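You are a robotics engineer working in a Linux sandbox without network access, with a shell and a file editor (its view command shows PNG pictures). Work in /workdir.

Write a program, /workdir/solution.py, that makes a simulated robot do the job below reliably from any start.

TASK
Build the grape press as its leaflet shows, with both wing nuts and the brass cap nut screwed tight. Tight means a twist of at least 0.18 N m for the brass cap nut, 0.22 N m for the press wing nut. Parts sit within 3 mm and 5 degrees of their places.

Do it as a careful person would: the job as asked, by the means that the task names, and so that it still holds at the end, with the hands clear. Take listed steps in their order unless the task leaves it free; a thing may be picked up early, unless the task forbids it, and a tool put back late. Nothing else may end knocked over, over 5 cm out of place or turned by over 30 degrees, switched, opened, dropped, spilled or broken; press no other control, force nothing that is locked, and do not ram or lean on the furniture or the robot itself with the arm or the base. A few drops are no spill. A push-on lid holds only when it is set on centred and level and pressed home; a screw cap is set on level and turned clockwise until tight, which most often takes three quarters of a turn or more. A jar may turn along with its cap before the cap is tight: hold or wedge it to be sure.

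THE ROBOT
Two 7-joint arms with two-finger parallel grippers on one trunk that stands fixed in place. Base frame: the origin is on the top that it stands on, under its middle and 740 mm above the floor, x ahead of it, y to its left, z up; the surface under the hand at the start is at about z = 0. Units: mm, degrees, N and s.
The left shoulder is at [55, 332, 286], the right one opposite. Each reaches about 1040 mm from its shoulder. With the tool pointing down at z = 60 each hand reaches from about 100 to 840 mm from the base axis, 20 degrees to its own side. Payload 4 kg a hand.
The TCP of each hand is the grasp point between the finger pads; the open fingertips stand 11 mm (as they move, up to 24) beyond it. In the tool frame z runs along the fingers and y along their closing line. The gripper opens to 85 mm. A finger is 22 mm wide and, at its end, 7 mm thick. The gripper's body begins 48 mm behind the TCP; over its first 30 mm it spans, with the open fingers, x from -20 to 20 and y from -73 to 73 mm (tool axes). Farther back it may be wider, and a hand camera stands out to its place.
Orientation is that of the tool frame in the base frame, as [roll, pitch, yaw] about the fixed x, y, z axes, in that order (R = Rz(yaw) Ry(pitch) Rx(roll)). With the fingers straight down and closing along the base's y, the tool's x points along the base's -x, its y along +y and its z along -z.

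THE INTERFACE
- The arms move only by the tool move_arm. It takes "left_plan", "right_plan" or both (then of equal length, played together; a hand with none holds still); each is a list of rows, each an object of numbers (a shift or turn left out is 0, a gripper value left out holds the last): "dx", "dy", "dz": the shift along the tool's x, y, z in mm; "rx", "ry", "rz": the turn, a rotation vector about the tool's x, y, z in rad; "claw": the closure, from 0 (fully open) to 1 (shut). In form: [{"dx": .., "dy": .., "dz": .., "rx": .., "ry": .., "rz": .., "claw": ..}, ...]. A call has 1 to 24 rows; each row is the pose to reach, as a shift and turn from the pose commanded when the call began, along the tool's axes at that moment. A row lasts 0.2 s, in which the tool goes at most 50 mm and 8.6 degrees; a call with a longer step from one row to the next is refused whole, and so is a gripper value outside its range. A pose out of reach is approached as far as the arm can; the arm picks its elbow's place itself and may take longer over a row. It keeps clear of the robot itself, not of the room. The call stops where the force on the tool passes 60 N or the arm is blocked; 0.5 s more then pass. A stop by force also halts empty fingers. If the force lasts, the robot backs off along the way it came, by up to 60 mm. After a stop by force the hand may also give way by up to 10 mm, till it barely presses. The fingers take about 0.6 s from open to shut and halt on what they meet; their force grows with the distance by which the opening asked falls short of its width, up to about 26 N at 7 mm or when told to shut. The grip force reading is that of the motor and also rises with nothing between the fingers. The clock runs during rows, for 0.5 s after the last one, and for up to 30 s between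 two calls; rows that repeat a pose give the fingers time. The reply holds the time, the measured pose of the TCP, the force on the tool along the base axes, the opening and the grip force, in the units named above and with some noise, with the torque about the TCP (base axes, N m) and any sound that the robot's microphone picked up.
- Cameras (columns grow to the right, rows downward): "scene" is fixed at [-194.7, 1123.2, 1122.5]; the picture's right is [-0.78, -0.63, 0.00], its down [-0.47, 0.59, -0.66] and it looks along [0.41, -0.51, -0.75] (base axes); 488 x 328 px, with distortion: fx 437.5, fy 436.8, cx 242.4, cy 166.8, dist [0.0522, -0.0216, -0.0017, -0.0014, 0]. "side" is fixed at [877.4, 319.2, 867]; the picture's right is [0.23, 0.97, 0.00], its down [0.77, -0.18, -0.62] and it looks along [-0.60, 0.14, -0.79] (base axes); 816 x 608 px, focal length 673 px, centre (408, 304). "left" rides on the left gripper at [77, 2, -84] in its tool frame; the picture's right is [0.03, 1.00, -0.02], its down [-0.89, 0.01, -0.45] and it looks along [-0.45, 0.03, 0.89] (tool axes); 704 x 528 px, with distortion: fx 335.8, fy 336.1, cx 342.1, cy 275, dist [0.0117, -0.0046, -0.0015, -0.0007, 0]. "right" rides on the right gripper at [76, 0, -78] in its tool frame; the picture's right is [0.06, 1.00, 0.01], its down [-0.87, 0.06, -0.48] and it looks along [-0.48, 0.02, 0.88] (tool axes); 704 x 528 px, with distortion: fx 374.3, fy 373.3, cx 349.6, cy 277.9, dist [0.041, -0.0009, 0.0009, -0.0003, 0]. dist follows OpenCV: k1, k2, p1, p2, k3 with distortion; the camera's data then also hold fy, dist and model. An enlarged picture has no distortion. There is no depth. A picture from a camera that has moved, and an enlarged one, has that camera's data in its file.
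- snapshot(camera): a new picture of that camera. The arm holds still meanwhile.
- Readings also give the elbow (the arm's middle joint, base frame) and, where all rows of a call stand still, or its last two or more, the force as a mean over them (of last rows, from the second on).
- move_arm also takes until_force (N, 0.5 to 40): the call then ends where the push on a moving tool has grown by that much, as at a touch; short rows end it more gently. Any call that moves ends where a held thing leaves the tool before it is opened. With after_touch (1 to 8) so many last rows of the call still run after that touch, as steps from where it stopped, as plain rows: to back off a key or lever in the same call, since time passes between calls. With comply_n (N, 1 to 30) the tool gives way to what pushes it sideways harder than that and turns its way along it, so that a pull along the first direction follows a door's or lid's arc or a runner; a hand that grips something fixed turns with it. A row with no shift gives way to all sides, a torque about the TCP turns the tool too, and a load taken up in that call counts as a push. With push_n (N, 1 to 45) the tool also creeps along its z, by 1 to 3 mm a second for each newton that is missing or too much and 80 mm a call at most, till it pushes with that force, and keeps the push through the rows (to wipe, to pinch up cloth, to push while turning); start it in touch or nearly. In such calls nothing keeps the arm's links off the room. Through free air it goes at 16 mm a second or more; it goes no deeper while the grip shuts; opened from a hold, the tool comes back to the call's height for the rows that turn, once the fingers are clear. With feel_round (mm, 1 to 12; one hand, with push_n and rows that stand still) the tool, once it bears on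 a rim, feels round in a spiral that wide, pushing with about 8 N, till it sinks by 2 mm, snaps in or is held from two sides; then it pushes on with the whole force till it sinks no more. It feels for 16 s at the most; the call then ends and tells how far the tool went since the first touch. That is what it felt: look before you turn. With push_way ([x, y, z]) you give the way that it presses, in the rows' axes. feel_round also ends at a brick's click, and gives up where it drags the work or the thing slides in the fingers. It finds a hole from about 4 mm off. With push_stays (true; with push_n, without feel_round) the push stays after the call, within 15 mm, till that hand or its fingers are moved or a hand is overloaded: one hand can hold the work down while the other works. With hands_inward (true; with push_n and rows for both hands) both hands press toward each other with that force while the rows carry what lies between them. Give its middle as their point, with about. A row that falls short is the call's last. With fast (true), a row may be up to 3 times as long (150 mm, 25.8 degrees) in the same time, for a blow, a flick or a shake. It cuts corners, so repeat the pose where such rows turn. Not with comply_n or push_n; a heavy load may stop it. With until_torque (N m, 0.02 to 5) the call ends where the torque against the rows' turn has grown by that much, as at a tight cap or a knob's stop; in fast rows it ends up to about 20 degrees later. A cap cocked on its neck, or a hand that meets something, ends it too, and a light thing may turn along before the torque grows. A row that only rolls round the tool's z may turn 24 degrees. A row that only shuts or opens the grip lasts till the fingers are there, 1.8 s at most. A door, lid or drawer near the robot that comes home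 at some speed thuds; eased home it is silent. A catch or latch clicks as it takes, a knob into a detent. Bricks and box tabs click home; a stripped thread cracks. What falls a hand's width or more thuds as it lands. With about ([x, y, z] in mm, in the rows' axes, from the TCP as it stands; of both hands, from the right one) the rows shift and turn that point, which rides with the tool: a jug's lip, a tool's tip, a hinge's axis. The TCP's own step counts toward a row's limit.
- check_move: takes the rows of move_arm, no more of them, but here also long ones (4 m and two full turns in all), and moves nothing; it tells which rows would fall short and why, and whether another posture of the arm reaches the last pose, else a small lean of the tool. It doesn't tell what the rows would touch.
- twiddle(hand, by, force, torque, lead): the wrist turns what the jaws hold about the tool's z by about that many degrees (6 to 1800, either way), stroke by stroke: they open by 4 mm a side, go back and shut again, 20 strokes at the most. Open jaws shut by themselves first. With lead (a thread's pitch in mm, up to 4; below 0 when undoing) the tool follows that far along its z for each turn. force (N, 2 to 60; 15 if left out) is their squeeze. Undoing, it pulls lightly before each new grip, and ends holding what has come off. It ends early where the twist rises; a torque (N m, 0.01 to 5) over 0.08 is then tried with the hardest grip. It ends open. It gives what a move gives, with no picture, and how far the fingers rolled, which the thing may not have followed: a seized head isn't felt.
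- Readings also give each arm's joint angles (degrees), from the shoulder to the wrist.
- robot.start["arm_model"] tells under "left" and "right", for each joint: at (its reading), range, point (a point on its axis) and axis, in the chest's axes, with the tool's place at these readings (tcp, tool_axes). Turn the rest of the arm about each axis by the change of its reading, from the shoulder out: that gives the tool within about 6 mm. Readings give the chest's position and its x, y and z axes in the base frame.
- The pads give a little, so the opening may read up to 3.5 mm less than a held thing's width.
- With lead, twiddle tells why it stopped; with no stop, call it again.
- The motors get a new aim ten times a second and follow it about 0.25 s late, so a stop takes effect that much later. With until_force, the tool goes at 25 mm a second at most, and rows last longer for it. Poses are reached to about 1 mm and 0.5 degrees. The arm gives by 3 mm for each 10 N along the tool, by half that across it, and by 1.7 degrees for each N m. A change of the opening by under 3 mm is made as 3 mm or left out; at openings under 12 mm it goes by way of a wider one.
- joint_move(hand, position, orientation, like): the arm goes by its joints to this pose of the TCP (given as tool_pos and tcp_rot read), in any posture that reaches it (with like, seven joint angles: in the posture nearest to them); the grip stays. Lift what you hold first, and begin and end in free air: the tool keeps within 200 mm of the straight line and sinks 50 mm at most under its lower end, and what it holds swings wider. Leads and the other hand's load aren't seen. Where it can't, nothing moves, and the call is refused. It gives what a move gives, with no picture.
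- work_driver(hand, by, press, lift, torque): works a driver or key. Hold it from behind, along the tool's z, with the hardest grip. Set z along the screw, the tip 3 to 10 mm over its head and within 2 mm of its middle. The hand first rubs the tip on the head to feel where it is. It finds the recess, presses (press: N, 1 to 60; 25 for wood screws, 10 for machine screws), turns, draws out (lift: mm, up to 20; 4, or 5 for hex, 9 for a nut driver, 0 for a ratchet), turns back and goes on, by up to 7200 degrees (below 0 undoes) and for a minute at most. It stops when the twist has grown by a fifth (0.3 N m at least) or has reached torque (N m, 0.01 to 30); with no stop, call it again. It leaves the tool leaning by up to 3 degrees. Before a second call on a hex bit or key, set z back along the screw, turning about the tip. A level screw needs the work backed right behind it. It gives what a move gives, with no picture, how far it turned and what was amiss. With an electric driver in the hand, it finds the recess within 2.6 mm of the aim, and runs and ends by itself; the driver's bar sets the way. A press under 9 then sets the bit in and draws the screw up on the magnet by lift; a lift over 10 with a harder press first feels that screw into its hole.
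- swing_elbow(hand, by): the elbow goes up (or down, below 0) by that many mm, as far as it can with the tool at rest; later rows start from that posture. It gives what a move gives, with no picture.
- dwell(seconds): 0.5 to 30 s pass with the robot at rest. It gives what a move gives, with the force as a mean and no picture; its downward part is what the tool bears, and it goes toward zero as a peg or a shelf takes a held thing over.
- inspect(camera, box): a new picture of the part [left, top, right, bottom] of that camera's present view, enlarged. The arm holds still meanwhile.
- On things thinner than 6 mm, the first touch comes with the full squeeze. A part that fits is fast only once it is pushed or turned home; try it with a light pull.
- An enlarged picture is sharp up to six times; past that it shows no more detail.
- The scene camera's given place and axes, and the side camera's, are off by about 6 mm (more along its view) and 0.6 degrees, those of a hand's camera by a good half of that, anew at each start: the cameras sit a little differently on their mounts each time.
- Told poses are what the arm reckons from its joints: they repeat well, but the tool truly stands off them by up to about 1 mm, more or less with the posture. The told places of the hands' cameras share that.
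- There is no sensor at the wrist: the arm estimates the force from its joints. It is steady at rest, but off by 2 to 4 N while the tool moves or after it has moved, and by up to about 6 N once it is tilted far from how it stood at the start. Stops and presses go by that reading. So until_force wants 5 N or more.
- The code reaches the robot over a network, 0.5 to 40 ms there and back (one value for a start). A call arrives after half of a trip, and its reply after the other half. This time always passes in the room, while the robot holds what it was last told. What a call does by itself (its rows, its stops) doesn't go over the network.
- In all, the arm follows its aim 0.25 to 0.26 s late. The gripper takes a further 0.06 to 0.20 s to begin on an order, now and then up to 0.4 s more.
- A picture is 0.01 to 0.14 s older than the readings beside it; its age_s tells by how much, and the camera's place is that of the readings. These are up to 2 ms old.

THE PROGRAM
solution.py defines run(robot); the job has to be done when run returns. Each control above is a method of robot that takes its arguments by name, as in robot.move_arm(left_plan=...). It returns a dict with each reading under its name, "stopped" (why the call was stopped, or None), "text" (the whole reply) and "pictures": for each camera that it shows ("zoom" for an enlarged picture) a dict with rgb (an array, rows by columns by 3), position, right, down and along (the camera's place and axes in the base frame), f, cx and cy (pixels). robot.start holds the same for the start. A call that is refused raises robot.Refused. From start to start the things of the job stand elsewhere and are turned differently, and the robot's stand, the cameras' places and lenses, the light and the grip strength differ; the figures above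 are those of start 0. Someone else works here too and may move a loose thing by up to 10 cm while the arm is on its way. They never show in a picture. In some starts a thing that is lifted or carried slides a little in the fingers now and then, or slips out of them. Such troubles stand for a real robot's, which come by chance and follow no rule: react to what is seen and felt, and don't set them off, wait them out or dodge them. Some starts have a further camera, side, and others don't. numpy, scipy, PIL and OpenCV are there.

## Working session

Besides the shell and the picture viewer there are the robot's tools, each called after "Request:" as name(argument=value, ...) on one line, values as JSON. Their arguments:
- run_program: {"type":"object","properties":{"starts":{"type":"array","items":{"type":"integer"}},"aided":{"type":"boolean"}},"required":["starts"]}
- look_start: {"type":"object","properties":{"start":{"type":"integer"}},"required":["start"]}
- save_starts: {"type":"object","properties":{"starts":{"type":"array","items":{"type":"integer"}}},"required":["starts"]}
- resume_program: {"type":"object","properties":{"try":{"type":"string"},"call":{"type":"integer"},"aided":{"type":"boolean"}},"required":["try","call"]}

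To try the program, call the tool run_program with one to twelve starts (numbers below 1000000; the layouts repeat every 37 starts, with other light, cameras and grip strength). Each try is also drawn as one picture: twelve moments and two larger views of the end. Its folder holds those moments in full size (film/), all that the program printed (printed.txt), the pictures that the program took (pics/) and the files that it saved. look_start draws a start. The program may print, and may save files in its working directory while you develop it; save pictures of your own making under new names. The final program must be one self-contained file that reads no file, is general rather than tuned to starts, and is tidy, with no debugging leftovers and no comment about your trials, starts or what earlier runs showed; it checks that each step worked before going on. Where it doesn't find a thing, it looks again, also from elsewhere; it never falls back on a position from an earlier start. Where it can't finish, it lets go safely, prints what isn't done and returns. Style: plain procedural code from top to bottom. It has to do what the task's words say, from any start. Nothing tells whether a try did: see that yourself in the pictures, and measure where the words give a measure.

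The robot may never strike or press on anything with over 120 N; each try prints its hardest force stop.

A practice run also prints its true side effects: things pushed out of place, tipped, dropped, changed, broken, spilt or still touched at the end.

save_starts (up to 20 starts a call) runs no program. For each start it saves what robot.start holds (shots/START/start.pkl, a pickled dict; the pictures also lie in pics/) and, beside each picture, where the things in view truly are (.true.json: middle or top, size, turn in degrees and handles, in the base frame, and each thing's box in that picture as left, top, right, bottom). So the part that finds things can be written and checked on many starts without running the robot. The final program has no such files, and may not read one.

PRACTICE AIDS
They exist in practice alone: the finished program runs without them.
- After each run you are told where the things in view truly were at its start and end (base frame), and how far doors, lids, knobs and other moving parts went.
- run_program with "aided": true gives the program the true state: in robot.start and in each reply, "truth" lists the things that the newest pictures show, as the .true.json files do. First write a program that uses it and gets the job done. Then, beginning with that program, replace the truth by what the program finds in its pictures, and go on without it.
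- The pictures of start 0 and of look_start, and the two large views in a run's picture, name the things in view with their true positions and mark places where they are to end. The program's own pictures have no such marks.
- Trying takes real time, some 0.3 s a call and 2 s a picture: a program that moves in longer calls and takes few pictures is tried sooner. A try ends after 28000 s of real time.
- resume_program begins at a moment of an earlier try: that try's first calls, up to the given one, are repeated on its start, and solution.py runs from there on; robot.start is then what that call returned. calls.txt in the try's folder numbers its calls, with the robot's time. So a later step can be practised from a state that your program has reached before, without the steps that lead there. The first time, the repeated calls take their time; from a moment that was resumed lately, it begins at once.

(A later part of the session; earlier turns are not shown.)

```bash
cd /workdir && cat src/a_geom.py src/b_shapes.py src/c_parts.py
```

```text
"""Builds the grape press: strainer, ten staves, hoop, crossbar, washers, wing nuts, handle, cap nut.

Things are found and measured by fitting edge models to the pictures of the hand cameras.
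Poses are 4 x 4 matrices in the base frame; lengths are in mm and angles in degrees.
"""
import contextlib
import functools
import itertools
import re
from types import SimpleNamespace as Record

import cv2
import numpy as np
from numpy.linalg import inv, norm
from scipy import fft
from scipy.optimize import least_squares
from scipy.spatial import ConvexHull
from scipy.spatial.transform import Rotation


# ---------------------------------------------------------------- poses

def shift(x=0.0, y=0.0, z=0.0):
    pose = np.eye(4)
    pose[:3, 3] = x, y, z
    return pose


def turn(x=0.0, y=0.0, z=0.0):
    """The turn by a rotation vector."""
    pose = np.eye(4)
    pose[:3, :3] = cv2.Rodrigues(np.radians(np.array([x, y, z], float)))[0]
    return pose


def apply(pose, points):
    return np.asarray(points, float) @ pose[:3, :3].T + pose[:3, 3]


def turn_of(pose):
    return Rotation.from_matrix(pose[:3, :3]).as_rotvec(degrees=True)


def yaw_of(pose):
    return np.degrees(np.arctan2(pose[1, 0], pose[0, 0]))


def lean_of(pose):
    return np.degrees(np.arccos(np.clip(pose[2, 2], -1, 1)))


def is_fallen(pose):
    return lean_of(pose) > 15


def is_near(a, b, distance, angle):
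    return norm((a - b)[:3, 3]) < distance and norm(turn_of(inv(a) @ b)) < angle


def wrap(angle, period=360):
    return (angle + period / 2) % period - period / 2


def swing(a, b):
    """The smallest turn that takes direction a to direction b, as a rotation vector."""
    axis = np.cross(a, b)
    return axis / max(norm(axis), 1e-9) * np.degrees(np.arctan2(norm(axis), np.dot(a, b)))


def nudged(pose, step):
    """The pose, shifted and turned along its own axes."""
    return pose @ shift(*step[:3]) @ turn(*step[3:6])



def level_steps(pose, sizes):
    """Six steps along a pose's own axes, which shift and turn it by these sizes along the level axes nearest to them."""
    return np.diag(np.maximum(sizes, 1e-3)) @ np.kron(np.eye(2), turn(*swing(pose[2, :3], (0, 0, 1)))[:3, :3])

# ---------------------------------------------------------------- shapes

def block(corners, pose=np.eye(4)):
    """A convex solid: its face planes and its edges."""
    corners = apply(pose, corners)
    hull = ConvexHull(corners)
    edges = []
    for face, others in enumerate(hull.neighbors):
        for other in others[others > face]:
            if hull.equations[face, :3] @ hull.equations[other, :3] < 0.99:
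                edges.append(corners[np.intersect1d(hull.simplices[face], hull.simplices[other])])
    return Record(planes=np.unique(hull.equations.round(5), axis=0), edges=edges, profile=None)


def loft(*levels, pose=np.eye(4)):
    """A convex solid through the rectangles (x0, x1, y0, y1, z)."""
    return block([(x, y, z) for x0, x1, y0, y1, z in levels for x in (x0, x1) for y in (y0, y1)], pose)


def box(x0, x1, y0, y1, z0, z1, pose=np.eye(4)):
    return loft((x0, x1, y0, y1, z0), (x0, x1, y0, y1, z1), pose=pose)


def lathe(*profile, x=0.0, y=0.0, smooth=()):
    """An upright solid of revolution through the points (radius, z); the smooth ones show no edge."""
    return Record(profile=np.array(profile, float), centre=np.array([x, y, 0.0]), smooth=smooth)


def shape(solids, spacing):
    """Solids with points along their edges, and the edges' directions there."""
    points, ways = [], []
    for solid in solids:
        if solid.profile is None:
            for a, b in solid.edges:
                count = int(norm(b - a) / spacing + 0.5)
                points += [a + (b - a) * (i + 0.5) / count for i in range(count)]
                ways += [(b - a) / norm(b - a)] * count
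            continue
        for index, (radius, z) in enumerate(solid.profile):
            if radius > 0 and index not in solid.smooth:
                for a in np.linspace(0, 2 * np.pi, max(int(2 * np.pi * radius / spacing), min(int(5 * radius), 24)), False):
                    points.append(solid.centre + (radius * np.cos(a), radius * np.sin(a), z))
                    ways.append((-np.sin(a), np.cos(a), 0))
    points = np.array(points)
    return Record(solids=solids, spacing=spacing, points=points, ways=np.array(ways),
                  footprint=ConvexHull(points[:, :2]).equations,
                  bounds=box(*np.array([points.min(0) - 1, points.max(0) + 1]).T.ravel()))


def outline(form, eye):
    """The edge points of a shape and the points on the contours of its round solids, seen from eye."""
    points, ways = [form.points], [form.ways]
    for solid in form.solids:
        if solid.profile is None:
            continue
        x, y, z = eye - solid.centre
        for (r0, z0), (r1, z1) in zip(solid.profile, solid.profile[1:]):
            count = int(abs(z1 - z0) / form.spacing + 0.5)
            cosine = (r0 + (r1 - r0) * (z - z0) / (z1 - z0)) / (np.hypot(x, y) + 1e-9) if count else 1
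            if abs(cosine) < 1:
                for a in np.arctan2(y, x) + np.arccos(cosine) * np.array([-1, 1]):
                    low, high = (solid.centre + (r * np.cos(a), r * np.sin(a), h) for r, h in ((r0, z0), (r1, z1)))
                    points.append(low + np.outer((np.arange(count) + 0.5) / count, high - low))
                    ways.append(np.tile((high - low) / norm(high - low), (count, 1)))
    return np.vstack(points), np.vstack(ways)


def hides(solid, points, eye):
    """Which of the points lie behind the solid, seen from eye."""
    ray = eye - points
    length = norm(ray, axis=1, keepdims=True)
    ray = ray / length
    with np.errstate(all="ignore"):
        if solid.profile is None:
            rate = ray @ solid.planes[:, :3].T + 1e-12
            meet = -(points @ solid.planes[:, :3].T + solid.planes[:, 3] + 0.05) / rate
            enter = np.where(rate < 0, meet, 0).max(1)
            return enter < np.where(rate > 0, meet, length).min(1)
        x, y, z = (points - solid.centre).T[:, :, None]
        u, v, w = ray.T[:, :, None]
        (r0, z0), (dr, dz) = solid.profile[:-1].T, np.diff(solid.profile, axis=0).T
        dz = np.where(dz == 0, 1e-3, dz)
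        radius, growth = r0 + dr * (z - z0) / dz, dr * w / dz
        a, b, c = u * u + v * v - growth ** 2, x * u + y * v - radius * growth, x * x + y * y - radius ** 2
        hidden = np.zeros(len(points), bool)
        for sign in (-1, 1):
            meet = (-b + sign * np.sqrt(b * b - a * c)) / a
            share = (z + meet * w - z0) / dz
            hidden |= ((meet > 0.3) & (meet < length) & (share >= 0) & (share <= 1)).any(1)
        return hidden


def hidden_by(bodies, points, eye):
    """Which of the points lie behind one of the bodies, each a shape with its pose and size."""
    hidden = np.zeros(len(points), bool)
    for form, placing in bodies:
        back = inv(placing)
        local, local_eye = apply(back, points), apply(back, eye)
        open_ = np.flatnonzero(~hidden & hides(form.bounds, local, local_eye))
        for solid in form.solids:
            if len(open_):
                behind = hides(solid, local[open_], local_eye)
                hidden[open_[behind]] = True
                open_ = open_[~behind]
    return hidden



# ---------------------------------------------------------------- the parts, at their nominal size

POST = 102
SLOT_RADIUS = 58.1
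FLOOR = 30
STUD_PITCH, SPINDLE_PITCH = 1.5, 1.0


def base_shape():
    solids = [lathe((0, 27), (87, 27), (87, 42), (84, 42), (84, FLOOR), (0, FLOOR))]
    for slot in range(10):
        at = turn(z=36 * slot)
        solids += [loft((63.5, 67.5, -20.6, 20.6, FLOOR), (63.5, 67.5, -20.6, 20.6, 47), (65.5, 67.5, -20.6, 20.6, 50), pose=at),
                   loft((49.8, 52.7, -11, 11, FLOOR), (49.8, 52.7, -11, 11, 47), (49.8, 50.7, -11, 11, 50), pose=at),
                   block([(x, side * y, z) for x, y in ((54.7, 2.56), (64.7, 5.7)) for side in (-1, 1) for z in (FLOOR, 50)],
                         at @ turn(z=18))]
    for side in (-1, 1):
        solids += [lathe((8, 42), (8, 158.8), (6.8, 160), (4.8, 160), (4.8, 193.3), (4, 195), (0, 195), x=side * POST),
                   box(side * 86, side * 115, -13.5, 13.5, 25, 42)]
    return shape(solids, 4)


def rack_shape():
    solids = [box(-60, 60, -105, 105, 0, 9.5)]
    for row in range(-2, 3):
        solids += [box(-55, 55, side * 6, side * 12.6, 9.5, 31.5, shift(y=42 * row)) for side in (-1, 1)]
        solids += [box(x0, x1, -6, 6, 9.5, 31.5, shift(y=42 * row)) for x0, x1 in ((-55, -48.8), (-17.3, 17.3), (48.8, 55))]
    return shape(solids, 4)


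def stave_solid(pose=np.eye(4)):
    return loft((-11.5, 11.5, -2.5, 2.5, 0), (-14, 14, -5, 5, 4.2), (-14, 14, -5, 5, 95.8), (-11.5, 11.5, -2.5, 2.5, 100), pose=pose)


def hoop_shape():
    return shape([lathe((69.5, 0), (68.2, 15), (53, 15), (53, 13), (65.2, 13), (68.5, 0)),
                  box(-12, 12, 58.3, 62.7, 15, 32.4), box(-12, 12, -62.7, -58.3, 15, 32.4)], 3)


def crossbar_shape():
    return shape([lathe((47, 0), (47, 4.5), (8, 14), (8, 41), (18, 41), (18, 65), (17, 66), (8, 66), (8, 78), (0, 78)),
                  box(-118, 118, -13, 13, 44, 60),
                  loft((-4.5, 4.5, -4.5, 4.5, 78), (-4.5, 4.5, -4.5, 4.5, 89.3), (-2.6, 2.6, -2.6, 2.6, 92)),
                  lathe((2.8, 92), (2.8, 100), (2, 101), (0, 101)),
                  lathe((5.85, 60.1), (0, 60.1), x=POST), lathe((5.85, 60.1), (0, 60.1), x=-POST)], 3)


def handle_shape():
    solids = []
    for side in (-1, 1):
        solids += [box(side * 5.3, side * 44, -8.7, 8.7, 0, 14), box(-5.3, 5.3, side * 5.3, side * 8.7, 0, 14),
                   lathe((11, 0), (11, 13), (10, 13.9), (0, 13.9), x=side * 50)]
    return shape(solids, 2)


def ring(radius, height):
    return lathe((5.4, 0), (radius, 0), (radius, height), (6.2, height), (5.4, height - 0.8), (5.4, 0), smooth=(5,))


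def wing_nut_shape():
    wing = (8.5, 1.8), (18, 4.6), (24, 14), (22, 22.6), (15.2, 22.6), (8.5, 10.5)
    return shape([ring(11, 11)] + [block([(side * x, y, z) for x, z in wing for y in (-1.9, 1.9)]) for side in (-1, 1)], 1.5)


RACK_SEATS = [shift(33 * side, 42 * row, 10) for row in range(-2, 3) for side in (-1, 1)]
SHAPES = {
    "base": base_shape(),
    "rack": rack_shape(),
    "full rack": shape(rack_shape().solids + [stave_solid(seat) for seat in RACK_SEATS], 4),
    "stave": shape([stave_solid()], 2),
    "strainer": shape([lathe((45, 0), (47.1, 2), (47.1, 3), (46.1, 4), (6.9, 4), (6.9, 22.9), (5.8, 24), (0, 24), smooth=(0,))], 3),
    "hoop": hoop_shape(),
    "crossbar": crossbar_shape(),
    "washer": shape([ring(12.5, 8)], 1.5),
    "wing nut": wing_nut_shape(),
    "handle": handle_shape(),
    "cap nut": shape([lathe((13, 0), (13, 13), (10.4, 15.7), (5.9, 18.1), (0, 19), smooth=(2, 3))], 1.5),
}


def grip(centre, width, room, yaws=(0, 180)):
    """A place to take a part: its width there, how far below it the fingertips may go, and the tool's yaws."""
    return Record(centre=np.array(centre, float), width=width, room=room, yaws=yaws)


def kind(radius, period, cell, sure, grips=(), lead=0, lookalike=0, hover=85, host="base", falls=()):
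    """period: the turn that leaves it unchanged; cell: the grid to seek it on; sure: the score of a true sighting;
    lead: how far it slides to its seat; lookalike: the turn that leaves it almost unchanged; hover: how high
    over its seat it is looked at; host: what shows where that seat is; falls: its lean and roll when fallen over."""
    return Record(radius=radius, period=period, cell=cell, sure=sure, grips=grips, lead=lead, lookalike=lookalike, hover=hover,
                  host=host, falls=falls)


ANY_YAW = range(10, 360, 20)
PARTS = {
    "base": kind(115, 180, 3, 0.25, lookalike=36),
    "full rack": kind(120, 180, 2.5, 0.25),
    "crossbar": kind(118, 180, 3, 0.3, [grip((0, 0, 56), 36, 14)], lead=35),
    "hoop": kind(70, 180, 2, 0.45, [grip((0, side * 60.5, 26), 5, 9.5) for side in (-1, 1)], lead=13, lookalike=12),
    "strainer": kind(47, 0, 2, 0.45, [grip((0, 0, 15), 14, 9, ANY_YAW)], lead=20),
    "handle": kind(61, 180, 2, 0.3, [grip((0, 0, 9), 17.4, 6.5)], lead=23, host="crossbar"),
    "wing nut": kind(24, 180, 1.2, 0.25, [grip((0, 0, 7), 22, 4.5), grip((0, 0, 15), 48, 12, (90, 270))], lead=11,
                     host="washer", falls=[(124, 0), (90, 0), (90, 20), (90, -20)]),
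    "washer": kind(12.5, 0, 1.2, 0.4, [grip((0, 0, 6), 25, 4.2, ANY_YAW)], lead=19, falls=[(90, 0)]),
    "cap nut": kind(13, 0, 1.2, 0.4, [grip((0, 0, 8), 26, 5.5, ANY_YAW)], lead=9, host="crossbar", falls=[(90, 0)]),
    "stave": kind(14, 180, 1.2, 0.33, [grip((0, 0, 86), 10, 14), grip((0, 0, 86), 28, 14, (90, 270))], lead=21, hover=145,
                  falls=[(90, 0), (90, 90), (60, 0), (30, 0)]),
}
```

```bash
cd /workdir && cat src/d_arms.py src/e_vision.py
```

```text
# ---------------------------------------------------------------- the arms

SIDE = {"left": 1, "right": -1}
SHOULDER = {hand: np.array([60, 330 * side, 285.7]) for hand, side in SIDE.items()}
UPPER_ARM, FOREARM, WRIST_TO_TCP = 420.8, 314.4, 309.5
DOWN = turn(x=180)
TRAVEL_HEIGHT = 360
MAST_BEARING = -97
WRIST_SOLIDS = [box(-40, 40, -40, 40, -350, -100), box(38, 103, -20, 20, -125, -76), box(-62, -34, -25, 25, -124, -84),
                box(0, 79, -47, 47, -170, -138)]
CAMERA_CORNER = (103, 0, -76)
COLUMNS = shape([lathe(*[(57, z) for z in range(0, 750, 15)], x=60, y=330 * side) for side in SIDE.values()]
                + [lathe(*[(60, z) for z in range(0, 101, 20)])]
                + [lathe((28, z), (28, z + 15), x=10 - z / 4) for z in range(100, 700, 30)], 12)


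def fingertip(width):
    """How far the fingertips stand beyond the TCP at an opening."""
    return np.sqrt(57 ** 2 - (width / 2 - 6) ** 2) - 33


@functools.cache
def fingers(width):
    """The shape of the palm and the fingers in the tool frame."""
    y, tip = width / 2, fingertip(width)
    solids = [box(-20, 20, -45, 45, -102, -48)]
    for side in (turn(), turn(z=180)):
        solids += [box(-11, 11, y, y + 7.5, tip - 38, tip, side), box(-8, 8, y + 7, y + 14.5, tip - 40, tip - 6, side),
                   loft((-14, 14, y + 1, y + 17, tip - 38), (-14, 14, y, y + 32, tip - 47), (-20, 20, y, 74, -62),
                        (-20, 20, y, 70, -98), pose=side)]
    return shape(solids, 20)


def opening(job, hand):
    return job.reading[hand + "_grip_width"]


def tool_pose(job, hand):
    pose = shift(*job.reading[hand + "_tool_pos"])
    pose[:3, :3] = Rotation.from_euler("xyz", job.reading[hand + "_tcp_rot"], degrees=True).as_matrix()
    return pose


def posture(hand, pose):
    """The elbow's bend, the forearm's roll, the wrist's bend and the hand's roll at a tool pose."""
    x, y, z = apply(pose, (0, 0, -WRIST_TO_TCP)) - SHOULDER[hand]
    elbow = np.arccos(np.clip((x * x + y * y + z * z - UPPER_ARM ** 2 - FOREARM ** 2) / (2 * UPPER_ARM * FOREARM), -1, 1))
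    slope = np.arctan2(np.hypot(x, y), z) + np.arctan2(UPPER_ARM * np.sin(elbow), FOREARM + UPPER_ARM * np.cos(elbow))
    axes = turn(y=-np.degrees(slope)) @ turn(z=-np.degrees(np.arctan2(y, x))) @ pose
    return np.degrees([elbow, np.arctan2(axes[1, 2], axes[0, 2]), np.arccos(axes[2, 2]), np.arctan2(-axes[2, 1], axes[2, 0])])


def leeway(hand, pose, most_roll=158):
    """The angle that is left to the nearest joint limit; it is negative out of reach."""
    elbow, forearm, wrist, roll = posture(hand, pose)
    return min(elbow - 14, 142 - elbow, 100 - abs(forearm), wrist - 14, 114 - wrist, most_roll - abs(roll))


def to_polar(hand, pose, roll=None):
    """A tool pose as bearing and distance from the shoulder, height, two leans and twist."""
    x, y = pose[:2, 3] - SHOULDER[hand][:2]
    bearing = np.degrees(np.arctan2(y, x))
    axes = turn(z=-bearing) @ pose
    lean = swing((0, 0, -1), axes[:3, 2])
    roll = posture(hand, pose)[3] if roll is None else roll
    return np.array([bearing, np.hypot(x, y), pose[2, 3], *lean[:2], wrap(yaw_of(turn(*-lean) @ axes) + roll) - roll])


def from_polar(hand, polar):
    bearing, distance, height, lean_x, lean_y, twist = polar
    return shift(*SHOULDER[hand][:2]) @ turn(z=bearing) @ shift(distance, 0, height) @ turn(lean_x, lean_y) @ turn(z=twist) @ DOWN


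def raised(hand, polar, height):
    """The polar pose lifted to a height: upright at the top, within reach and clear of the robot."""
    if polar[2] > height - 5:
        return polar
    share = np.clip((height - 150) / (TRAVEL_HEIGHT - 150), 0, 1)
    x, y = from_polar(hand, polar)[:2, 3] - SHOULDER[hand][:2]
    if y * SIDE[hand] < -150:
        x += share * max(0, 175 - x)
    distance = np.hypot(x, y)
    polar = np.array([np.degrees(np.arctan2(y, x)), distance + share * max(0, 200 - distance), height,
                      *polar[3:5] * (1 - share), np.clip(polar[5], -155 - 25 * (1 - share), 155 + 25 * (1 - share))])
    while polar[1] > 400 and (np.array([-1, 0, 1, 0]) * posture(hand, from_polar(hand, polar)) > [-16, 0, 113, 0]).any():
        polar[1] -= 5
    return polar


def route(job, hand, goal):
    """The legs of the way to the goal, each a list of tool poses: up if need be, across, and down if need be."""
    start = to_polar(hand, tool_pose(job, hand), job.reading[hand + "_joint angles"][6] * SIDE[hand])
    end = to_polar(hand, goal)
    heights = np.linspace(150, TRAVEL_HEIGHT, 5)
    up, down = ([polar] + [raised(hand, polar, height) for height in heights] for polar in (start, end))
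    middle = (up[-1] + down[-1]) / 2
    sweep = abs(up[-1][0] - down[-1][0])
    bulge = max(middle[1] * np.cos(np.radians(sweep / 2)), min(7 * sweep, 330)) - middle[1]
    across = [up[-1] + (down[-1] - up[-1]) * t + np.array([0, 4 * t * (1 - t) * bulge, 0, 0, 0, 0]) for t in np.linspace(0, 1, 13)]
    for polar in across[1:-1]:
        polar[1] = min(polar[1], 200 + 17 * max(0, polar[0] * SIDE[hand] - MAST_BEARING))
    return [paced([from_polar(hand, polar) for a, b in zip(leg, leg[1:]) for polar in np.linspace(a, b, int(norm(a - b)) + 2)])
            for leg in (up, across, down[::-1]) if norm(leg[0] - leg[-1]) > 0]


def line(start, goal):
    step = inv(start) @ goal
    return [nudged(start, np.r_[step[:3, 3], turn_of(step)] * t) for t in np.linspace(0, 1, 200)]


def paced(path, stride=40):
    """A finely spaced path thinned out to one pose for each row."""
    steps = [inv(a) @ b for a, b in zip(path, path[1:])]
    done = np.cumsum([0] + [max(norm(step[:3, 3]) / stride, norm(turn_of(step)) / 6.5) + 1e-6 for step in steps])
    marks = np.linspace(0, done[-1], int(done[-1]) + 2)[1:]
    return [path[round(index)] for index in np.interp(marks, done, range(len(path)))]


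def rows_from(origin, poses):
    steps = [inv(origin) @ pose for pose in poses]
    return [dict(zip(("dx", "dy", "dz", "rx", "ry", "rz"), np.r_[step[:3, 3], np.radians(turn_of(step))].round(5).tolist()))
            for step in steps]


def send(job, hand, rows, **options):
    """Plays the rows and tells whether they ran to their end."""
    job.reading = job.robot.move_arm(**{hand + "_plan": rows}, **options)
    return not job.reading["stopped"]


def follow(job, hand, poses, **options):
    """Goes through the poses, one for each row, and tells whether nothing stopped the tool or kept it from the last."""
    if not is_near(tool_pose(job, hand), poses[0], 49, 8.5):
        poses = paced(line(tool_pose(job, hand), poses[0])) + poses[1:]
    origins = [tool_pose(job, hand), *poses]
    if not all(send(job, hand, rows_from(origins[first], poses[first:first + 24]), **options) for first in range(0, len(poses), 24)):
        return False
    return "out of reach" not in job.reading["text"] or is_near(tool_pose(job, hand), poses[-1], 2, 1.5)


def straighten(job, hand):
    """Brings the elbow back over the line from the shoulder to the wrist, once it has drifted far from there."""
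    if abs(job.reading[hand + "_joint angles"][2]) < 65:
        return
    x, y, _ = apply(tool_pose(job, hand), (0, 0, -WRIST_TO_TCP)) - SHOULDER[hand]
    elbow, _, wrist, roll = posture(hand, tool_pose(job, hand)).tolist()
    with contextlib.suppress(job.robot.Refused):
        job.reading = job.robot.joint_move(
            hand=hand, position=job.reading[hand + "_tool_pos"], orientation=job.reading[hand + "_tcp_rot"],
            like=[-SIDE[hand] * float(np.degrees(np.arctan2(y, x))), 20, 0, elbow, 0, wrist, SIDE[hand] * roll])


def travel(job, hand, goal):
    """Goes up, across and down to the goal, and tells whether the tool got there."""
    for _ in range(2):
        for leg in route(job, hand, goal):
            if tool_pose(job, hand)[2, 3] > TRAVEL_HEIGHT - 40:
                straighten(job, hand)
            if not follow(job, hand, leg):
                break
        else:
            return True
        if job.reading["stopped"]:
            break
    return False


def move(job, hand, goal, stride=40, **options):
    return follow(job, hand, paced(line(tool_pose(job, hand), goal), stride), **options)


def set_opening(job, hand, width):
    send(job, hand, [{"claw": float(np.clip(1 - width / 85, 0, 1))}])


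def park(job, hand):
    rest = from_polar(hand, (72 * SIDE[hand], 350, 400, 0, 0, 0))
    if norm((tool_pose(job, hand) - rest)[:3, 3]) > 30:
        travel(job, hand, rest)


def visit(job, hand, goal):
    """Takes one hand to the goal, with the other one out of its way."""
    park(job, "left" if hand == "right" else "right")
    job.hand = hand
    return travel(job, hand, goal)


# ---------------------------------------------------------------- pictures

def camera_pose(shot):
    pose = shift(*shot["position"])
    pose[:3, :3] = Rotation.from_matrix(np.transpose([shot["right"], shot["down"], shot["along"]])).as_matrix()
    return pose


def project(picture, points):
    local = apply(inv(picture.pose), points)
    return picture.centre + picture.focal * local[..., :2] / np.maximum(local[..., 2:], 1)


def on_plane(picture, pixel, height):
    """The point of a level plane that a pixel shows."""
    ray = picture.pose[:3, :3] @ (*(pixel - picture.centre) / picture.focal, 1)
    return picture.pose[:3, 3] + ray * (height - picture.pose[2, 3]) / ray[2]


def inside(picture, pixels, margin):
    return ((pixels > margin) & (pixels < np.array(picture.image.shape[1::-1]) - 1 - margin)).all(-1)


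def plan_view(picture, image, corner, cell, counts):
    """An image of the picture's size laid onto the level plane through corner, and where it covers it."""
    lens = np.array([[picture.focal, 0, picture.centre[0]], [0, picture.focal, picture.centre[1]], [0, 0, 1]])
    mapping = lens @ (inv(picture.pose) @ shift(*corner))[:3, [0, 1, 3]] @ np.diag([cell, cell, 1])
    flags = cv2.INTER_LINEAR | cv2.WARP_INVERSE_MAP
    covered = cv2.warpPerspective(np.ones(image.shape[:2], np.uint8), mapping, counts, flags=flags)
    return (cv2.warpPerspective(image, mapping, counts, flags=flags, borderMode=cv2.BORDER_REPLICATE),
            cv2.erode(covered, np.ones((3, 3))))


def edge_field(image):
    """For each pixel, the squared colour gradient as a complex number with twice the gradient's angle."""
    gradient = cv2.Sobel(image, -1, 1, 0, scale=1 / 8) + 1j * cv2.Sobel(image, -1, 0, 1, scale=1 / 8)
    return np.einsum("ijk,ijk->ij", gradient, gradient)


def sized(job, pose):
    return pose @ np.diag([job.size, job.size, job.size, 1])


def middle_of(job, name, pose):
    return apply(sized(job, pose), SHAPES[name].points.mean(0))


def scan(job, picture, name, guess, reach, yaws, cell, count):
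    """The poses at the height of the guess, and within reach of it, where the picture has most of a part's edges."""
    form = SHAPES[name]
    rest = sized(job, shift(*-guess[:3, 3]) @ guess)
    points, ways = apply(rest, form.points), form.ways @ guess[:3, :3].T
    eyes = [apply(turn(z=angle), (170, 0, 500)) for angle in range(10, 360, 60)]
    weights = sum(~hidden_by([(form, rest)], points, eye) for eye in eyes) * (abs(ways[:, 2]) < 0.35)
    radius = norm(points[:, :2], axis=1).max() + 2 * cell
    side = fft.next_fast_len(int(2 * (reach + radius) / cell) + 1)
    corner = guess[:3, 3] - (side // 2 * cell, side // 2 * cell, 0)
    image = cv2.GaussianBlur(picture.image, (0, 0), 0.5 * cell * picture.focal / norm((picture.pose - guess)[:3, 3]))
    levels, left = [], weights.copy()
    while len(levels) < 4 and left.sum() > 0.1 * weights.sum():
        near = abs(points[:, 2] - np.unique(points[:, 2].round())[:, None]) < 1.5 * cell
        chosen = near[np.argmax(near @ left)] & (left > 0)
        view, covered = plan_view(picture, image, corner + (0, 0, points[chosen, 2].mean()), cell, (side, side))
        field = edge_field(view)
        strength = abs(field)
        field *= covered / (strength + cv2.blur(strength, (7, 7)) + 1e-4)
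        levels.append((chosen, fft.fft2(field)))
        left[chosen] = 0
    best, best_yaw = np.zeros((2, side, side), np.float32)
    for yaw in yaws:
        spin = np.exp(1j * np.radians(yaw))
        total = 0
        for chosen, spectrum in levels:
            places = points[chosen] @ (1, 1j, 0) * spin / cell
            template = np.zeros((side, side), np.complex64)
            np.add.at(template, (places.imag.round().astype(int), places.real.round().astype(int)),
                      -weights[chosen] * (ways[chosen] @ (1, 1j, 0) * spin) ** 2)
            total = total + spectrum * fft.fft2(template).conj()
        match = fft.ifft2(total).real
        best_yaw[match > best] = yaw
        best = np.maximum(best, match)
    rows, columns = np.nonzero((best == cv2.dilate(best, np.ones((7, 7)))) & (best > 0))
    peaks = [(row, column) for row, column in zip(rows, columns) if max(abs(row - side // 2), abs(column - side // 2)) * cell <= reach]
    return [shift(*corner + (column * cell, row * cell, 0)) @ turn(z=best_yaw[row, column]) @ shift(*-guess[:3, 3]) @ guess
            for row, column in sorted(peaks, key=lambda peak: -best[peak])[:count]]


def slide_into_place(job, picture, name, poses, reach):
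    """Shifts each pose, level and by up to reach, to where the picture has most of the part's edges."""
    form, eye = SHAPES[name], picture.pose[:3, 3]
    strength = picture.edges[..., 2]
    field = picture.edges[..., :2] / (strength + cv2.blur(strength, (9, 9)) + picture.grain)[..., None]
    field = np.complex64(cv2.GaussianBlur(field, (0, 0), 1.5)[::3, ::3] @ (1, 1j))
    cells = int(reach * picture.focal / eye[2] / 3) + 1
    windows = np.lib.stride_tricks.sliding_window_view(np.pad(field, 3 * cells), (2 * cells + 1,) * 2)
    for pose in poses:
        placing, middle = sized(job, pose), middle_of(job, name, pose)
        points, ways = outline(form, apply(inv(placing), eye))
        facing = np.flatnonzero(~hidden_by([(form, placing)], apply(placing, points), eye))[::2]
        pixels, ahead = (project(picture, apply(placing, ends[facing])) for ends in (points, points + ways))
        tangents = (ahead - pixels) @ (1, -1j) + 1e-9
        columns, rows = np.clip(np.int32(pixels / 3 + 0.5) + 2 * cells, 0, np.array(windows.shape[1::-1]) - 1).T
        match = np.tensordot(np.complex64(-tangents ** 2 / abs(tangents)), windows[rows, columns], 1).real
        offset = 3 * (np.array(np.unravel_index(match.argmax(), match.shape))[::-1] - cells)
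        found = on_plane(picture, project(picture, middle) + offset, middle[2])
        yield Record(pose=shift(*found - middle) @ pose, score=match.max() / np.sqrt(abs(tangents).sum()))


def edges_across(picture, pixels, normals, reach):
    """The places and the weights of the picture's edges along each normal."""
    steps = np.arange(-reach - 1, reach + 2)
    spots = pixels[:, None] + steps[:, None] * normals[:, None]
    tangents = normals[:, None, ::-1] * (-1, 1)
    samples = sum(cv2.remap(picture.edges, np.float32(spots + along * tangents), None, cv2.INTER_LINEAR) for along in (-2, 0, 2)) / 3
    doubled = (normals @ (1, 1j))[:, None] ** 2
    across = np.maximum(samples[..., 0] * doubled.real + samples[..., 1] * doubled.imag, 0)
    before, here, after = np.sqrt([across[:, :-2], across[:, 1:-1], across[:, 2:]])
    peak = (here > before) & (here >= after)
    return (steps[1:-1] + peak * 0.5 * (before - after) / np.minimum(before - 2 * here + after, -1e-9),
            peak * (across / (samples[..., 2] + picture.grain))[:, 1:-1] ** 2)


def edges_in_view(job, picture, name, pose, screens):
    """The points and the directions of a part's edges that a picture can show, and their share of all that face it."""
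    form, placing, eye = SHAPES[name], sized(job, pose), picture.pose[:3, 3]
    points, ways = outline(form, apply(inv(placing), eye))
    places = apply(placing, points)
    facing = ~hidden_by([(form, placing)], places, eye)
    seen = facing & inside(picture, project(picture, places), 4)
    seen[seen] = ~hidden_by([picture.fingers, *screens], places[seen], eye)
    return Record(picture=picture, points=points[seen], ways=ways[seen], share=seen.sum() / max(facing.sum(), 1))


def edge_matches(job, view, pose, reach):
    """For each edge point: its normal, its length and how it moves with the pose, and the picture's edges near it."""
    pixels = project(view.picture, apply(sized(job, pose), view.points))
    tangents = (project(view.picture, apply(sized(job, pose), view.points + view.ways / 10)) - pixels) * 10
    lengths = norm(tangents, axis=1) + 1e-12
    normals = tangents[:, ::-1] * (-1, 1) / lengths[:, None]
    slopes = [((project(view.picture, apply(sized(job, nudged(pose, step)), view.points)) - pixels) * normals).sum(1) * 100
              for step in np.eye(6) / 100]
    return normals, lengths, np.transpose(slopes), *edges_across(view.picture, pixels, normals, reach)


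def fit(job, pictures, name, guess, spread, slack, screens=()):
    """Fits a part's edges to the pictures': its pose, how well its edges match and what share of them is in view.

    spread: how far the pose may be from the guess along and about level axes; slack: how far the edges may be;
    screens: the bodies that may hide it."""
    stiffness = inv(level_steps(guess, spread).T @ level_steps(guess, spread))
    pixels_per_mm = pictures[0].focal / norm((pictures[0].pose - guess)[:3, 3])
    finest = max(1.0, 0.25 * pixels_per_mm)
    pose, moved = guess, np.zeros(6)
    for stage, blur in enumerate([*np.geomspace(max(slack * pixels_per_mm, finest), finest, 6), finest]):
        if stage in (0, 4):
            views = [edges_in_view(job, picture, name, pose, screens) for picture in pictures]
            views = [view for view in views if len(view.points) >= 12]
            if not views:
                return Record(pose=guess, score=0.0, share=0.0)
        matches = [edge_matches(job, view, pose, int(3 * blur) + 1) for view in views]
        normals, lengths, slopes, offsets, weights = map(np.concatenate, zip(*matches))
        worth, step = np.minimum(lengths / pixels_per_mm, 1), np.zeros(6)
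        for _ in range(5):
            pull = weights * np.exp(-0.5 * ((offsets - (slopes @ step)[:, None]) / blur) ** 2)
            trust = 0.3 * worth / (pull.sum(1) + 0.3) / blur ** 2
            step = np.linalg.solve(slopes.T @ (slopes * (trust * pull.sum(1))[:, None]) + stiffness,
                                   slopes.T @ (trust * (pull * offsets).sum(1)) - stiffness @ moved)
        pose, moved = nudged(pose, step), moved + step
    bearings = np.array([(np.cos(a), np.sin(a)) for a in np.arange(8) * np.pi / 8])
    owners = np.repeat(np.eye(len(views)), [len(view.points) for view in views], axis=1)
    votes = owners[:, None] * worth * (0.05 + (bearings @ normals.T) ** 4)
    return Record(pose=pose, score=(votes @ pull.max(1) / votes.sum(2)).min(1).mean(),
                  share=sum(view.share for view in views) / len(pictures))


def best_of(sightings):
    return max(sightings, key=lambda sighting: sighting.score)


def fit_round(job, picture, name, guess, spread, screens=()):
    """The best of the fits that begin all round a guess, as a single one may settle on the wrong edges."""
    steps = [side * step for step in level_steps(guess, spread) for side in (-1, 1) if norm(step) > 0.9]
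    return best_of([fit(job, [picture], name, guess, spread, slack, screens) for slack in (0.8, 2)]
                   + [fit(job, [picture], name, nudged(guess, step), spread, 1, screens) for step in steps])


def locate(job, picture, name, guess, reach, turning, spread, count=3, screens=()):
    """Sightings of a part that is shifted and turned from the guess by up to so much, the best first."""
    part = PARTS[name]
    cell = part.cell if reach > 40 else part.cell / 2
    pitch = np.degrees(2.5 * cell / part.radius)
    steps = int(min(turning, part.period / 2) / pitch + 0.5)
    poses = scan(job, picture, name, guess, reach, np.arange(-steps, steps + 1) * pitch, cell, count)
    sightings = [fit(job, [picture], name, pose, spread, cell, screens) for pose in poses or [guess]]
    sightings.sort(key=lambda sighting: -sighting.score)
    if part.lookalike and turning > part.lookalike and sightings[0].score > part.sure / 2:
        turned = [fit(job, [picture], name, sightings[0].pose @ turn(z=yaw), spread, cell, screens)
                  for yaw in range(0, part.period, part.lookalike)]
        sightings[0] = best_of(turned)
    return sightings


def take_picture(job, hand, frame):
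    shot = job.robot.inspect(camera=hand, box=[int(edge) for edge in frame])["pictures"]["zoom"]
    image = cv2.GaussianBlur(np.log(np.float32(shot["rgb"]) + 20), (0, 0), 0.8)
    field = edge_field(image)
    tool = camera_pose(shot) @ inv(job.cameras[hand].told)
    return Record(tool=tool, pose=tool @ job.cameras[hand].mount, focal=shot["f"], centre=np.array([shot["cx"], shot["cy"]]),
                  image=image, edges=np.dstack([field.real, field.imag, abs(field)]), grain=4 * np.median(abs(field)) + 2e-5,
                  frame=frame, fingers=(fingers(round(opening(job, hand))), tool))


def seen_at(job, hand, tool, points):
    """Where points show in a hand camera's whole view, as shares of its width and height."""
    camera = job.cameras[hand]
    return project(Record(pose=tool @ camera.mount, focal=camera.focal, centre=camera.centre), points) / camera.frame


def look(job, hand, point, radius):
    """An enlarged picture of what lies within a radius of a point."""
    camera, tool = job.cameras[hand], tool_pose(job, hand)
    depth = apply(inv(tool @ camera.mount), point)[2]
    half = np.clip(camera.focal * radius / max(depth, 1) / camera.frame[1], 1 / 12, 1 / 2)
    middle = np.clip(seen_at(job, hand, tool, point), half, 1 - half)
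    return take_picture(job, hand, np.r_[(middle - half) * camera.frame, (middle + half) * camera.frame])
```

```bash
cd /workdir && cat src/f_survey.py
```

```text
# ---------------------------------------------------------------- finding things

class Stuck(Exception):
    """The job can't go on."""


LOOSE_PARTS = {"full rack": 1, "crossbar": 1, "hoop": 1, "strainer": 1, "handle": 1, "wing nut": 2, "washer": 2, "cap nut": 1}
ON_TABLE = (5, 5, 0.7, 0.1, 0.1, 10)
IN_RACK = (3, 3, 0.7, 1.5, 1.5, 8)
PERCHED = (4, 4, 4, 8, 8, 8)
MAP_CELL, MAP_SIDE = 3, 400


def placed_on(job, pose, seat):
    """The pose of a seat that is given at nominal size in the frame of another pose."""
    return sized(job, pose) @ seat @ inv(sized(job, np.eye(4)))


def resting(job, name, spot, pose):
    """A part's pose, shifted so that it rests on a spot."""
    points = apply(sized(job, pose), SHAPES[name].points)
    return shift(*spot[:2] - points.mean(0)[:2], spot[2] - points[:, 2].min()) @ pose


def bodies(job, but=()):
    return [(SHAPES[thing.name], sized(job, thing.pose)) for thing in job.things if not any(thing is other for other in but)]


def named(job, name):
    return [thing for thing in job.things if thing.name == name]


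def leanings(pose):
    """A stave's pose, and those that it takes when it tips against either wall of its pocket."""
    return [pose @ shift(z=12) @ turn(x=angle) @ shift(z=-12) for angle in (0, -5, 5)]


def apart(a, b):
    return norm(a[:2, 3] - b[:2, 3])


def off_robot(hand, tool):
    """Whether a pose high over the table keeps the hand and the wrist well away from the robot's columns."""
    return all(norm(point[:2] - SHOULDER[hand][:2]) > 190 and (point[0] > 200 or point[1] * SIDE[hand] > 450 and point[0] > -100)
               for point in apply(tool, [(0, 0, 0), (0, 0, -WRIST_TO_TCP)]))


def spots_round(centre, radius, spacing):
    steps = np.arange(-radius, radius + 1, spacing)
    return np.array([centre + (x, y, 0) for x in steps for y in steps if np.hypot(x, y) <= radius and centre[0] + x > -110])


def sweep(job, centre, radius):
    """Yields pictures, from places not used before, that together show the table round a point."""
    spots = spots_round(centre, radius, radius / 10)
    views = []
    for view in itertools.product(SIDE, range(-75, 111, 15), (300, 420, 540), range(-150, 151, 60)):
        hand, bearing, distance, twist = view
        tool = from_polar(hand, (bearing * SIDE[hand], distance, 400, 0, 0, twist))
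        if off_robot(hand, tool) and view not in job.views_used[-30:]:
            views.append((view, tool, (abs(seen_at(job, hand, tool, spots) - (0.5, 0.31)) < (0.42, 0.23)).all(1)))
    wanted = 2 - norm(spots - centre, axis=1) / radius
    while True:
        view, tool, shown = max(views, key=lambda entry: wanted @ entry[2] * (1 if entry[0][0] == job.hand else 0.6))
        if wanted @ shown < 4:
            return
        wanted[shown] = 0
        job.views_used.append(view)
        visit(job, view[0], tool)
        width, height = job.cameras[view[0]].frame
        for left in (0, 0.375 * width):
            yield take_picture(job, view[0], (left, 0, left + 0.625 * width, 0.625 * height))


def aim_of(picture, height):
    return shift(*on_plane(picture, np.array(picture.image.shape[1::-1]) / 2, height))


def views_of(job, hands, point, count):
    """Hands and tool poses that show a point: the steepest view first, then each as unlike the others as can be."""
    options = []
    leans = [np.eye(4)] + [turn(22 * np.cos(a), 22 * np.sin(a)) for a in np.arange(8) * np.pi / 4]
    for hand, lean, yaw, aside in itertools.product(hands, leans, range(0, 360, 40), (-0.45, 0, 0.45)):
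        mount = job.cameras[hand].mount
        for depth in range(330, 750, 50):
            tool = shift(*point) @ lean @ turn(z=yaw) @ DOWN @ shift(*-apply(mount, depth * np.array([aside, -0.3, 1])))
            if tool[2, 3] > TRAVEL_HEIGHT and leeway(hand, tool) > 3 and off_robot(hand, tool):
                eye = (tool @ mount)[:3, 3] - point
                options.append(Record(view=(hand, tool), effort=norm(eye[:2]) + depth + 600 + 150 * (hand != job.hand),
                                      traits=np.r_[tool[:2, 0], 3 * tool[:2, 2], eye[:2] / 250, 2 * aside]))
                break
    chosen = sorted(options, key=lambda option: option.effort)[:1]
    while 0 < len(chosen) < min(count, len(options)):
        chosen.append(max(options, key=lambda option: min(norm(option.traits - other.traits) for other in chosen) / option.effort))
    return [option.view for option in chosen]


def find_base(job):
    """Finds the press's base roughly, starting where the scene camera points."""
    scene = camera_pose(job.robot.start["pictures"]["scene"])
    centre = scene[:3, 3] - scene[:3, 2] * scene[2, 3] / scene[2, 2]
    centre[:2] = np.clip(centre[:2], (200, -500), (450, 500))
    for picture in itertools.chain.from_iterable(sweep(job, centre, radius) for radius in (300, 400, 800)):
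        for job.size in (0.95, 1.03):
            best = locate(job, picture, "base", aim_of(picture, 0), 330, 180, (20, 20, 25, 0.4, 0.4, 5), 2)[0]
            if best.score > PARTS["base"].sure and best.share > 0.6:
                eye = picture.pose[:3, 3]
                stretch = eye[2] / (eye[2] - best.pose[2, 3])
                job.size *= stretch
                job.base.pose = shift(*eye + (best.pose[:3, 3] - eye) * stretch) @ turn(z=yaw_of(best.pose))
                return
    raise Stuck("the base was not found")


def adjust(job, sightings):
    """Finds the base's pose, the kit's size and the cameras' mounts that best explain the sightings; tells the misfit."""
    def unpack(values):
        mounts = {hand: nudged(job.cameras[hand].told, step) for hand, step in zip(SIDE, values[5:].reshape(2, 6))}
        return job.base.pose @ shift(*values[:3]) @ turn(z=values[3]), 1 + values[4] / 100, mounts

    def misfits(values):
        base, stretch, mounts = unpack(values)
        errors = [inv(tool) @ base @ inv(shift(*seen[:3, 3] * (stretch - 1)) @ seen) @ inv(mounts[hand]) for hand, tool, seen in sightings]
        return np.concatenate([np.r_[error[:3, 3] / 0.5, turn_of(error) / 0.07] for error in errors]
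                              + [values[5:] / np.tile(np.repeat((6, 0.5), 3), 2)])

    solution = least_squares(misfits, np.zeros(17), loss="soft_l1")
    job.base.pose, stretch, mounts = unpack(solution.x)
    job.size *= stretch
    for hand in SIDE:
        job.cameras[hand].mount = mounts[hand]
    return np.median(abs(solution.fun))


def calibrate(job):
    """Looks at the base from many sides to learn its pose, the kit's size and how the hand cameras truly sit."""
    middle = apply(job.base.pose, (0, 0, 75))
    pictures = []
    for hand in sorted(SIDE, key=lambda hand: hand != job.hand):
        for _, tool in sorted(views_of(job, [hand], middle, 7), key=lambda view: posture(*view)[3]):
            visit(job, hand, tool)
            pictures.append((hand, look(job, hand, middle, 150)))
    for heights in ((-15, 0, 15), (0,)):
        sightings = []
        for hand, picture in pictures:
            picture.pose = picture.tool @ job.cameras[hand].mount
            best = best_of(locate(job, picture, "base", shift(z=z) @ job.base.pose, 41, 3, (15, 15, 15, 1, 1, 3), 2)[0] for z in heights)
            if best.score > PARTS["base"].sure:
                sightings.append((hand, picture.tool, inv(picture.pose) @ best.pose))
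        if len(sightings) < 5:
            return False
        misfit = adjust(job, sightings)
    return misfit < 2


def add_to_map(job, layers, picture):
    """Adds up, seen from above: the number of views, the rise from table to paper colour, and the sharp edges."""
    corner, counts = job.base.pose[:3, 3] - np.array([1, 1, 0]) * MAP_SIDE * MAP_CELL / 2, (MAP_SIDE, MAP_SIDE)
    pale, covered = plan_view(picture, cv2.medianBlur(picture.image @ np.float32([-1, 0, 2]), 5), corner, MAP_CELL, counts)
    pale = cv2.morphologyEx(pale, cv2.MORPH_CLOSE, np.ones((5, 5)))
    rise = cv2.Sobel(pale, -1, 1, 0) + 1j * cv2.Sobel(pale, -1, 0, 1)
    sharp = abs(edge_field(cv2.morphologyEx(picture.image, cv2.MORPH_CLOSE, np.ones((9, 9))))) > 0.005
    sharp = plan_view(picture, cv2.dilate(np.uint8(sharp), np.ones((15, 15))), corner + (0, 0, 20), MAP_CELL, counts)[0]
    layers += covered * np.array([covered, rise / (abs(rise) + 2), sharp])


def read_map(job, layers):
    """Finds the leaflet by its lower edge, which faces the base, and the patches where other things lie."""
    views, half = layers[0].real, MAP_SIDE // 2
    across, along = np.meshgrid(*[(np.arange(MAP_SIDE) - half) * MAP_CELL] * 2)
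    edges = []
    for yaw in range(0, 360, 2):
        rise = (layers[1] * np.exp(-1j * np.radians(yaw))).real / (views + 0.5)
        rise = cv2.warpAffine(rise, cv2.getRotationMatrix2D((half, half), yaw, 1), rise.shape)
        rise = cv2.blur(rise, (3, 400 // MAP_CELL)) * (across > 130) * (np.hypot(across, along) < 450)
        edges.append((rise.max(), yaw, across.flat[rise.argmax()], along.flat[rise.argmax()]))
    _, yaw, x, y = max(edges)
    job.leaflet = shift(*job.base.pose[:3, 3]) @ turn(z=yaw) @ shift(x, y)
    busy = cv2.morphologyEx(np.uint8(layers[2].real > 0.55 * views), cv2.MORPH_CLOSE, np.ones((5, 5)))
    busy = cv2.morphologyEx(busy, cv2.MORPH_OPEN, cv2.getStructuringElement(cv2.MORPH_ELLIPSE, (21, 21)))[::3, ::3] > 0
    job.clutter = job.base.pose[:3, 3] + np.dstack([across, along, 0 * along])[::3, ::3][busy]


def is_on(job, thing, pose, margin):
    """Whether a pose lies within a margin of a thing's footprint."""
    return (SHAPES[thing.name].footprint @ (*apply(inv(sized(job, thing.pose)), pose[:3, 3])[:2], 1)).max() < margin


def is_taken(job, pose, things):
    """Whether a sighting falls on the leaflet, the robot or one of these things."""
    x, y, _ = apply(inv(job.leaflet), pose[:3, 3])
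    return (0 < x < 400 and abs(y) < 190 or norm(COLUMNS.points[:, :2] - pose[:2, 3], axis=1).min() < 5
            or any(is_on(job, thing, pose, 8) for thing in things))


def sightings_in(job, picture, name):
    part = PARTS[name]
    found = locate(job, picture, name, aim_of(picture, job.base.pose[2, 3]), 330, 180, ON_TABLE, 6 if part.radius < 65 else 2)
    return [sighting for sighting in found if sighting.score > part.sure and sighting.share > (0.95 if part.radius < 65 else 0.6)]


def survey(job):
    """Finds all the loose parts, and what else stands round the base."""
    layers = np.zeros((3, MAP_SIDE, MAP_SIDE), complex)
    sightings = {name: [] for name in LOOSE_PARTS}
    for radius in (480, 480, 560, 700):
        for picture in sweep(job, job.base.pose[:3, 3], radius):
            add_to_map(job, layers, picture)
            for name in LOOSE_PARTS:
                sightings[name] += sightings_in(job, picture, name)
        read_map(job, layers)
        job.things, missing = [job.base], []
        for name, count in LOOSE_PARTS.items():
            for sighting in sorted(sightings[name], key=lambda sighting: -sighting.score * sighting.share ** 0.3):
                if count and not is_taken(job, sighting.pose, job.things) and apart(sighting.pose, job.base.pose) < radius + 60:
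                    job.things.append(Record(name=name, pose=sighting.pose, seat=None))
                    count -= 1
            missing += [name] * count
        if not missing:
            break
    else:
        raise Stuck("not found: " + ", ".join(missing))
    for thing in job.things:
        if PARTS[thing.name].radius > 40:
            job.clutter = job.clutter[norm(job.clutter - thing.pose[:3, 3], axis=1) > PARTS[thing.name].radius + 25]


def find_staves(job):
    """Finds the rack and each stave on it. Wood on wood shows poorly, so several views have to agree."""
    rack = named(job, "full rack")[0]
    rack.name, best_score, pictures, guesses, staves = "rack", 0, [], [], []
    for hand, tool in views_of(job, SIDE, apply(rack.pose, (0, 0, 70)), 6):
        visit(job, hand, tool)
        picture = look(job, hand, apply(rack.pose, (0, 0, 70)), 135)
        pictures.append(picture)
        best = locate(job, picture, "full rack", rack.pose, 100, 180, ON_TABLE)[0]
        if best.score > best_score:
            rack.pose, best_score = best.pose, best.score
        screens = bodies(job)
        found = [fit(job, [picture], "stave", guess, IN_RACK, 1.5, screens)
                 for seat in RACK_SEATS for guess in leanings(placed_on(job, rack.pose, seat))]
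        found += locate(job, picture, "stave", placed_on(job, rack.pose, shift(z=10)), 125, 12, IN_RACK, 25, screens)
        guesses += [sighting.pose for sighting in found if sighting.score > 0.2 and is_on(job, rack, sighting.pose, 3)]
        if len(pictures) < 3:
            continue
        agreed, staves = [fit(job, pictures, "stave", guess, IN_RACK, 1, screens) for guess in guesses], []
        for sighting in sorted(agreed, key=lambda sighting: -sighting.score):
            if not any(is_on(job, stave, sighting.pose, 6) for stave in staves):
                staves.append(Record(name="stave", pose=sighting.pose, seat=None, score=sighting.score))
        if len(staves) >= 10 and staves[9].score > 0.24:
            break
    if len(staves) < 10:
        raise Stuck("not all staves were found")
    job.things += staves[:10]



def wipe_out(job, picture, things):
    """Wipes the edges of these things out of a picture."""
    known, screens = np.zeros((*picture.image.shape[:2], 2), np.float32), [(SHAPES[thing.name], sized(job, thing.pose)) for thing in things]
    for thing in things:
        view = edges_in_view(job, picture, thing.name, thing.pose, screens)
        for a, b in zip(*[project(picture, apply(sized(job, thing.pose), view.points + along * view.ways)) for along in (-2, 2)]):
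            doubled = -np.exp(2j * np.angle((b - a) @ (1, 1j)))
            cv2.line(known, a.round().astype(int), b.round().astype(int), (doubled.real, doubled.imag), 5)
    picture.edges[(known * picture.edges[..., :2]).sum(2) > 0.85 * picture.edges[..., 2], :2] = 0


def fresh(job, name, sightings, others):
    """The sightings of a part, the best first, without those that fall on a better one or on one of the other things."""
    middles, kept = [middle_of(job, thing.name, thing.pose) for thing in others], []
    for sighting in sorted(sightings, key=lambda sighting: -sighting.score):
        middle = middle_of(job, name, sighting.pose)
        if not (is_taken(job, sighting.pose, []) or norm(middles - middle, axis=1).min() < 10
                or any(is_near(sighting.pose, better.pose, 20, 20) for better in kept)):
            kept.append(sighting)
    return kept


def guesses_in(job, picture, name, spot, others):
    """The poses, upright or fallen over, that a picture suggests for a part near a spot of the table."""
    upright = locate(job, picture, name, shift(*spot), 220, 180, ON_TABLE, 12 if PARTS[name].radius < 65 else 2)
    yaws = np.arange(0, 360, 700 / norm(np.ptp(SHAPES[name].points, axis=0)))
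    poses = [resting(job, name, spot + (x, y, 0), turn(z=yaw) @ turn(x=lean) @ turn(z=roll))
             for x, y, yaw, (lean, roll) in itertools.product((-120, 0, 120), (-120, 0, 120), yaws, PARTS[name].falls)]
    fallen = sorted(slide_into_place(job, picture, name, poses, 70), key=lambda sighting: sighting.score)[-100:]
    return ([sighting.pose for sighting in fresh(job, name, upright, others)[:3]]
            + [fit(job, [picture], name, sighting.pose, ON_TABLE, 2).pose for sighting in fresh(job, name, fallen, others)[:8]])


def search(job, part, spot):
    """The sightings of a part near a spot that several views agree on. It may lie on the table or on something else."""
    moved = [thing for thing in job.things if thing is part or part is job.base and thing.seat is not None]
    others, screens = [thing for thing in job.things if not any(thing is one for one in moved)], bodies(job, but=moved)
    name, pictures, sightings = part.name, [], []
    for hand, tool in views_of(job, SIDE, spot, 4):
        visit(job, hand, tool)
        pictures.append(look(job, hand, spot + (0, 0, 20), 180))
        wipe_out(job, pictures[-1], others)
    for picture in pictures:
        for guess in [part.pose] + guesses_in(job, picture, name, spot, others):
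            ray = picture.pose[:3, 3] - middle_of(job, name, guess)
            level = fit(job, pictures, name, guess, ON_TABLE, 2, screens)
            perched = best_of(fit(job, pictures, name, shift(*ray * z / ray[2]) @ guess, PERCHED, 2, screens) for z in range(0, 140, 10))
            sightings.append(perched if perched.score > level.score + 0.05 and part is not job.base else level)
    return fresh(job, name, [sighting for sighting in sightings if sighting.score > max(0.25, 0.85 * PARTS[name].sure) and sighting.share > 0.45], others)
```

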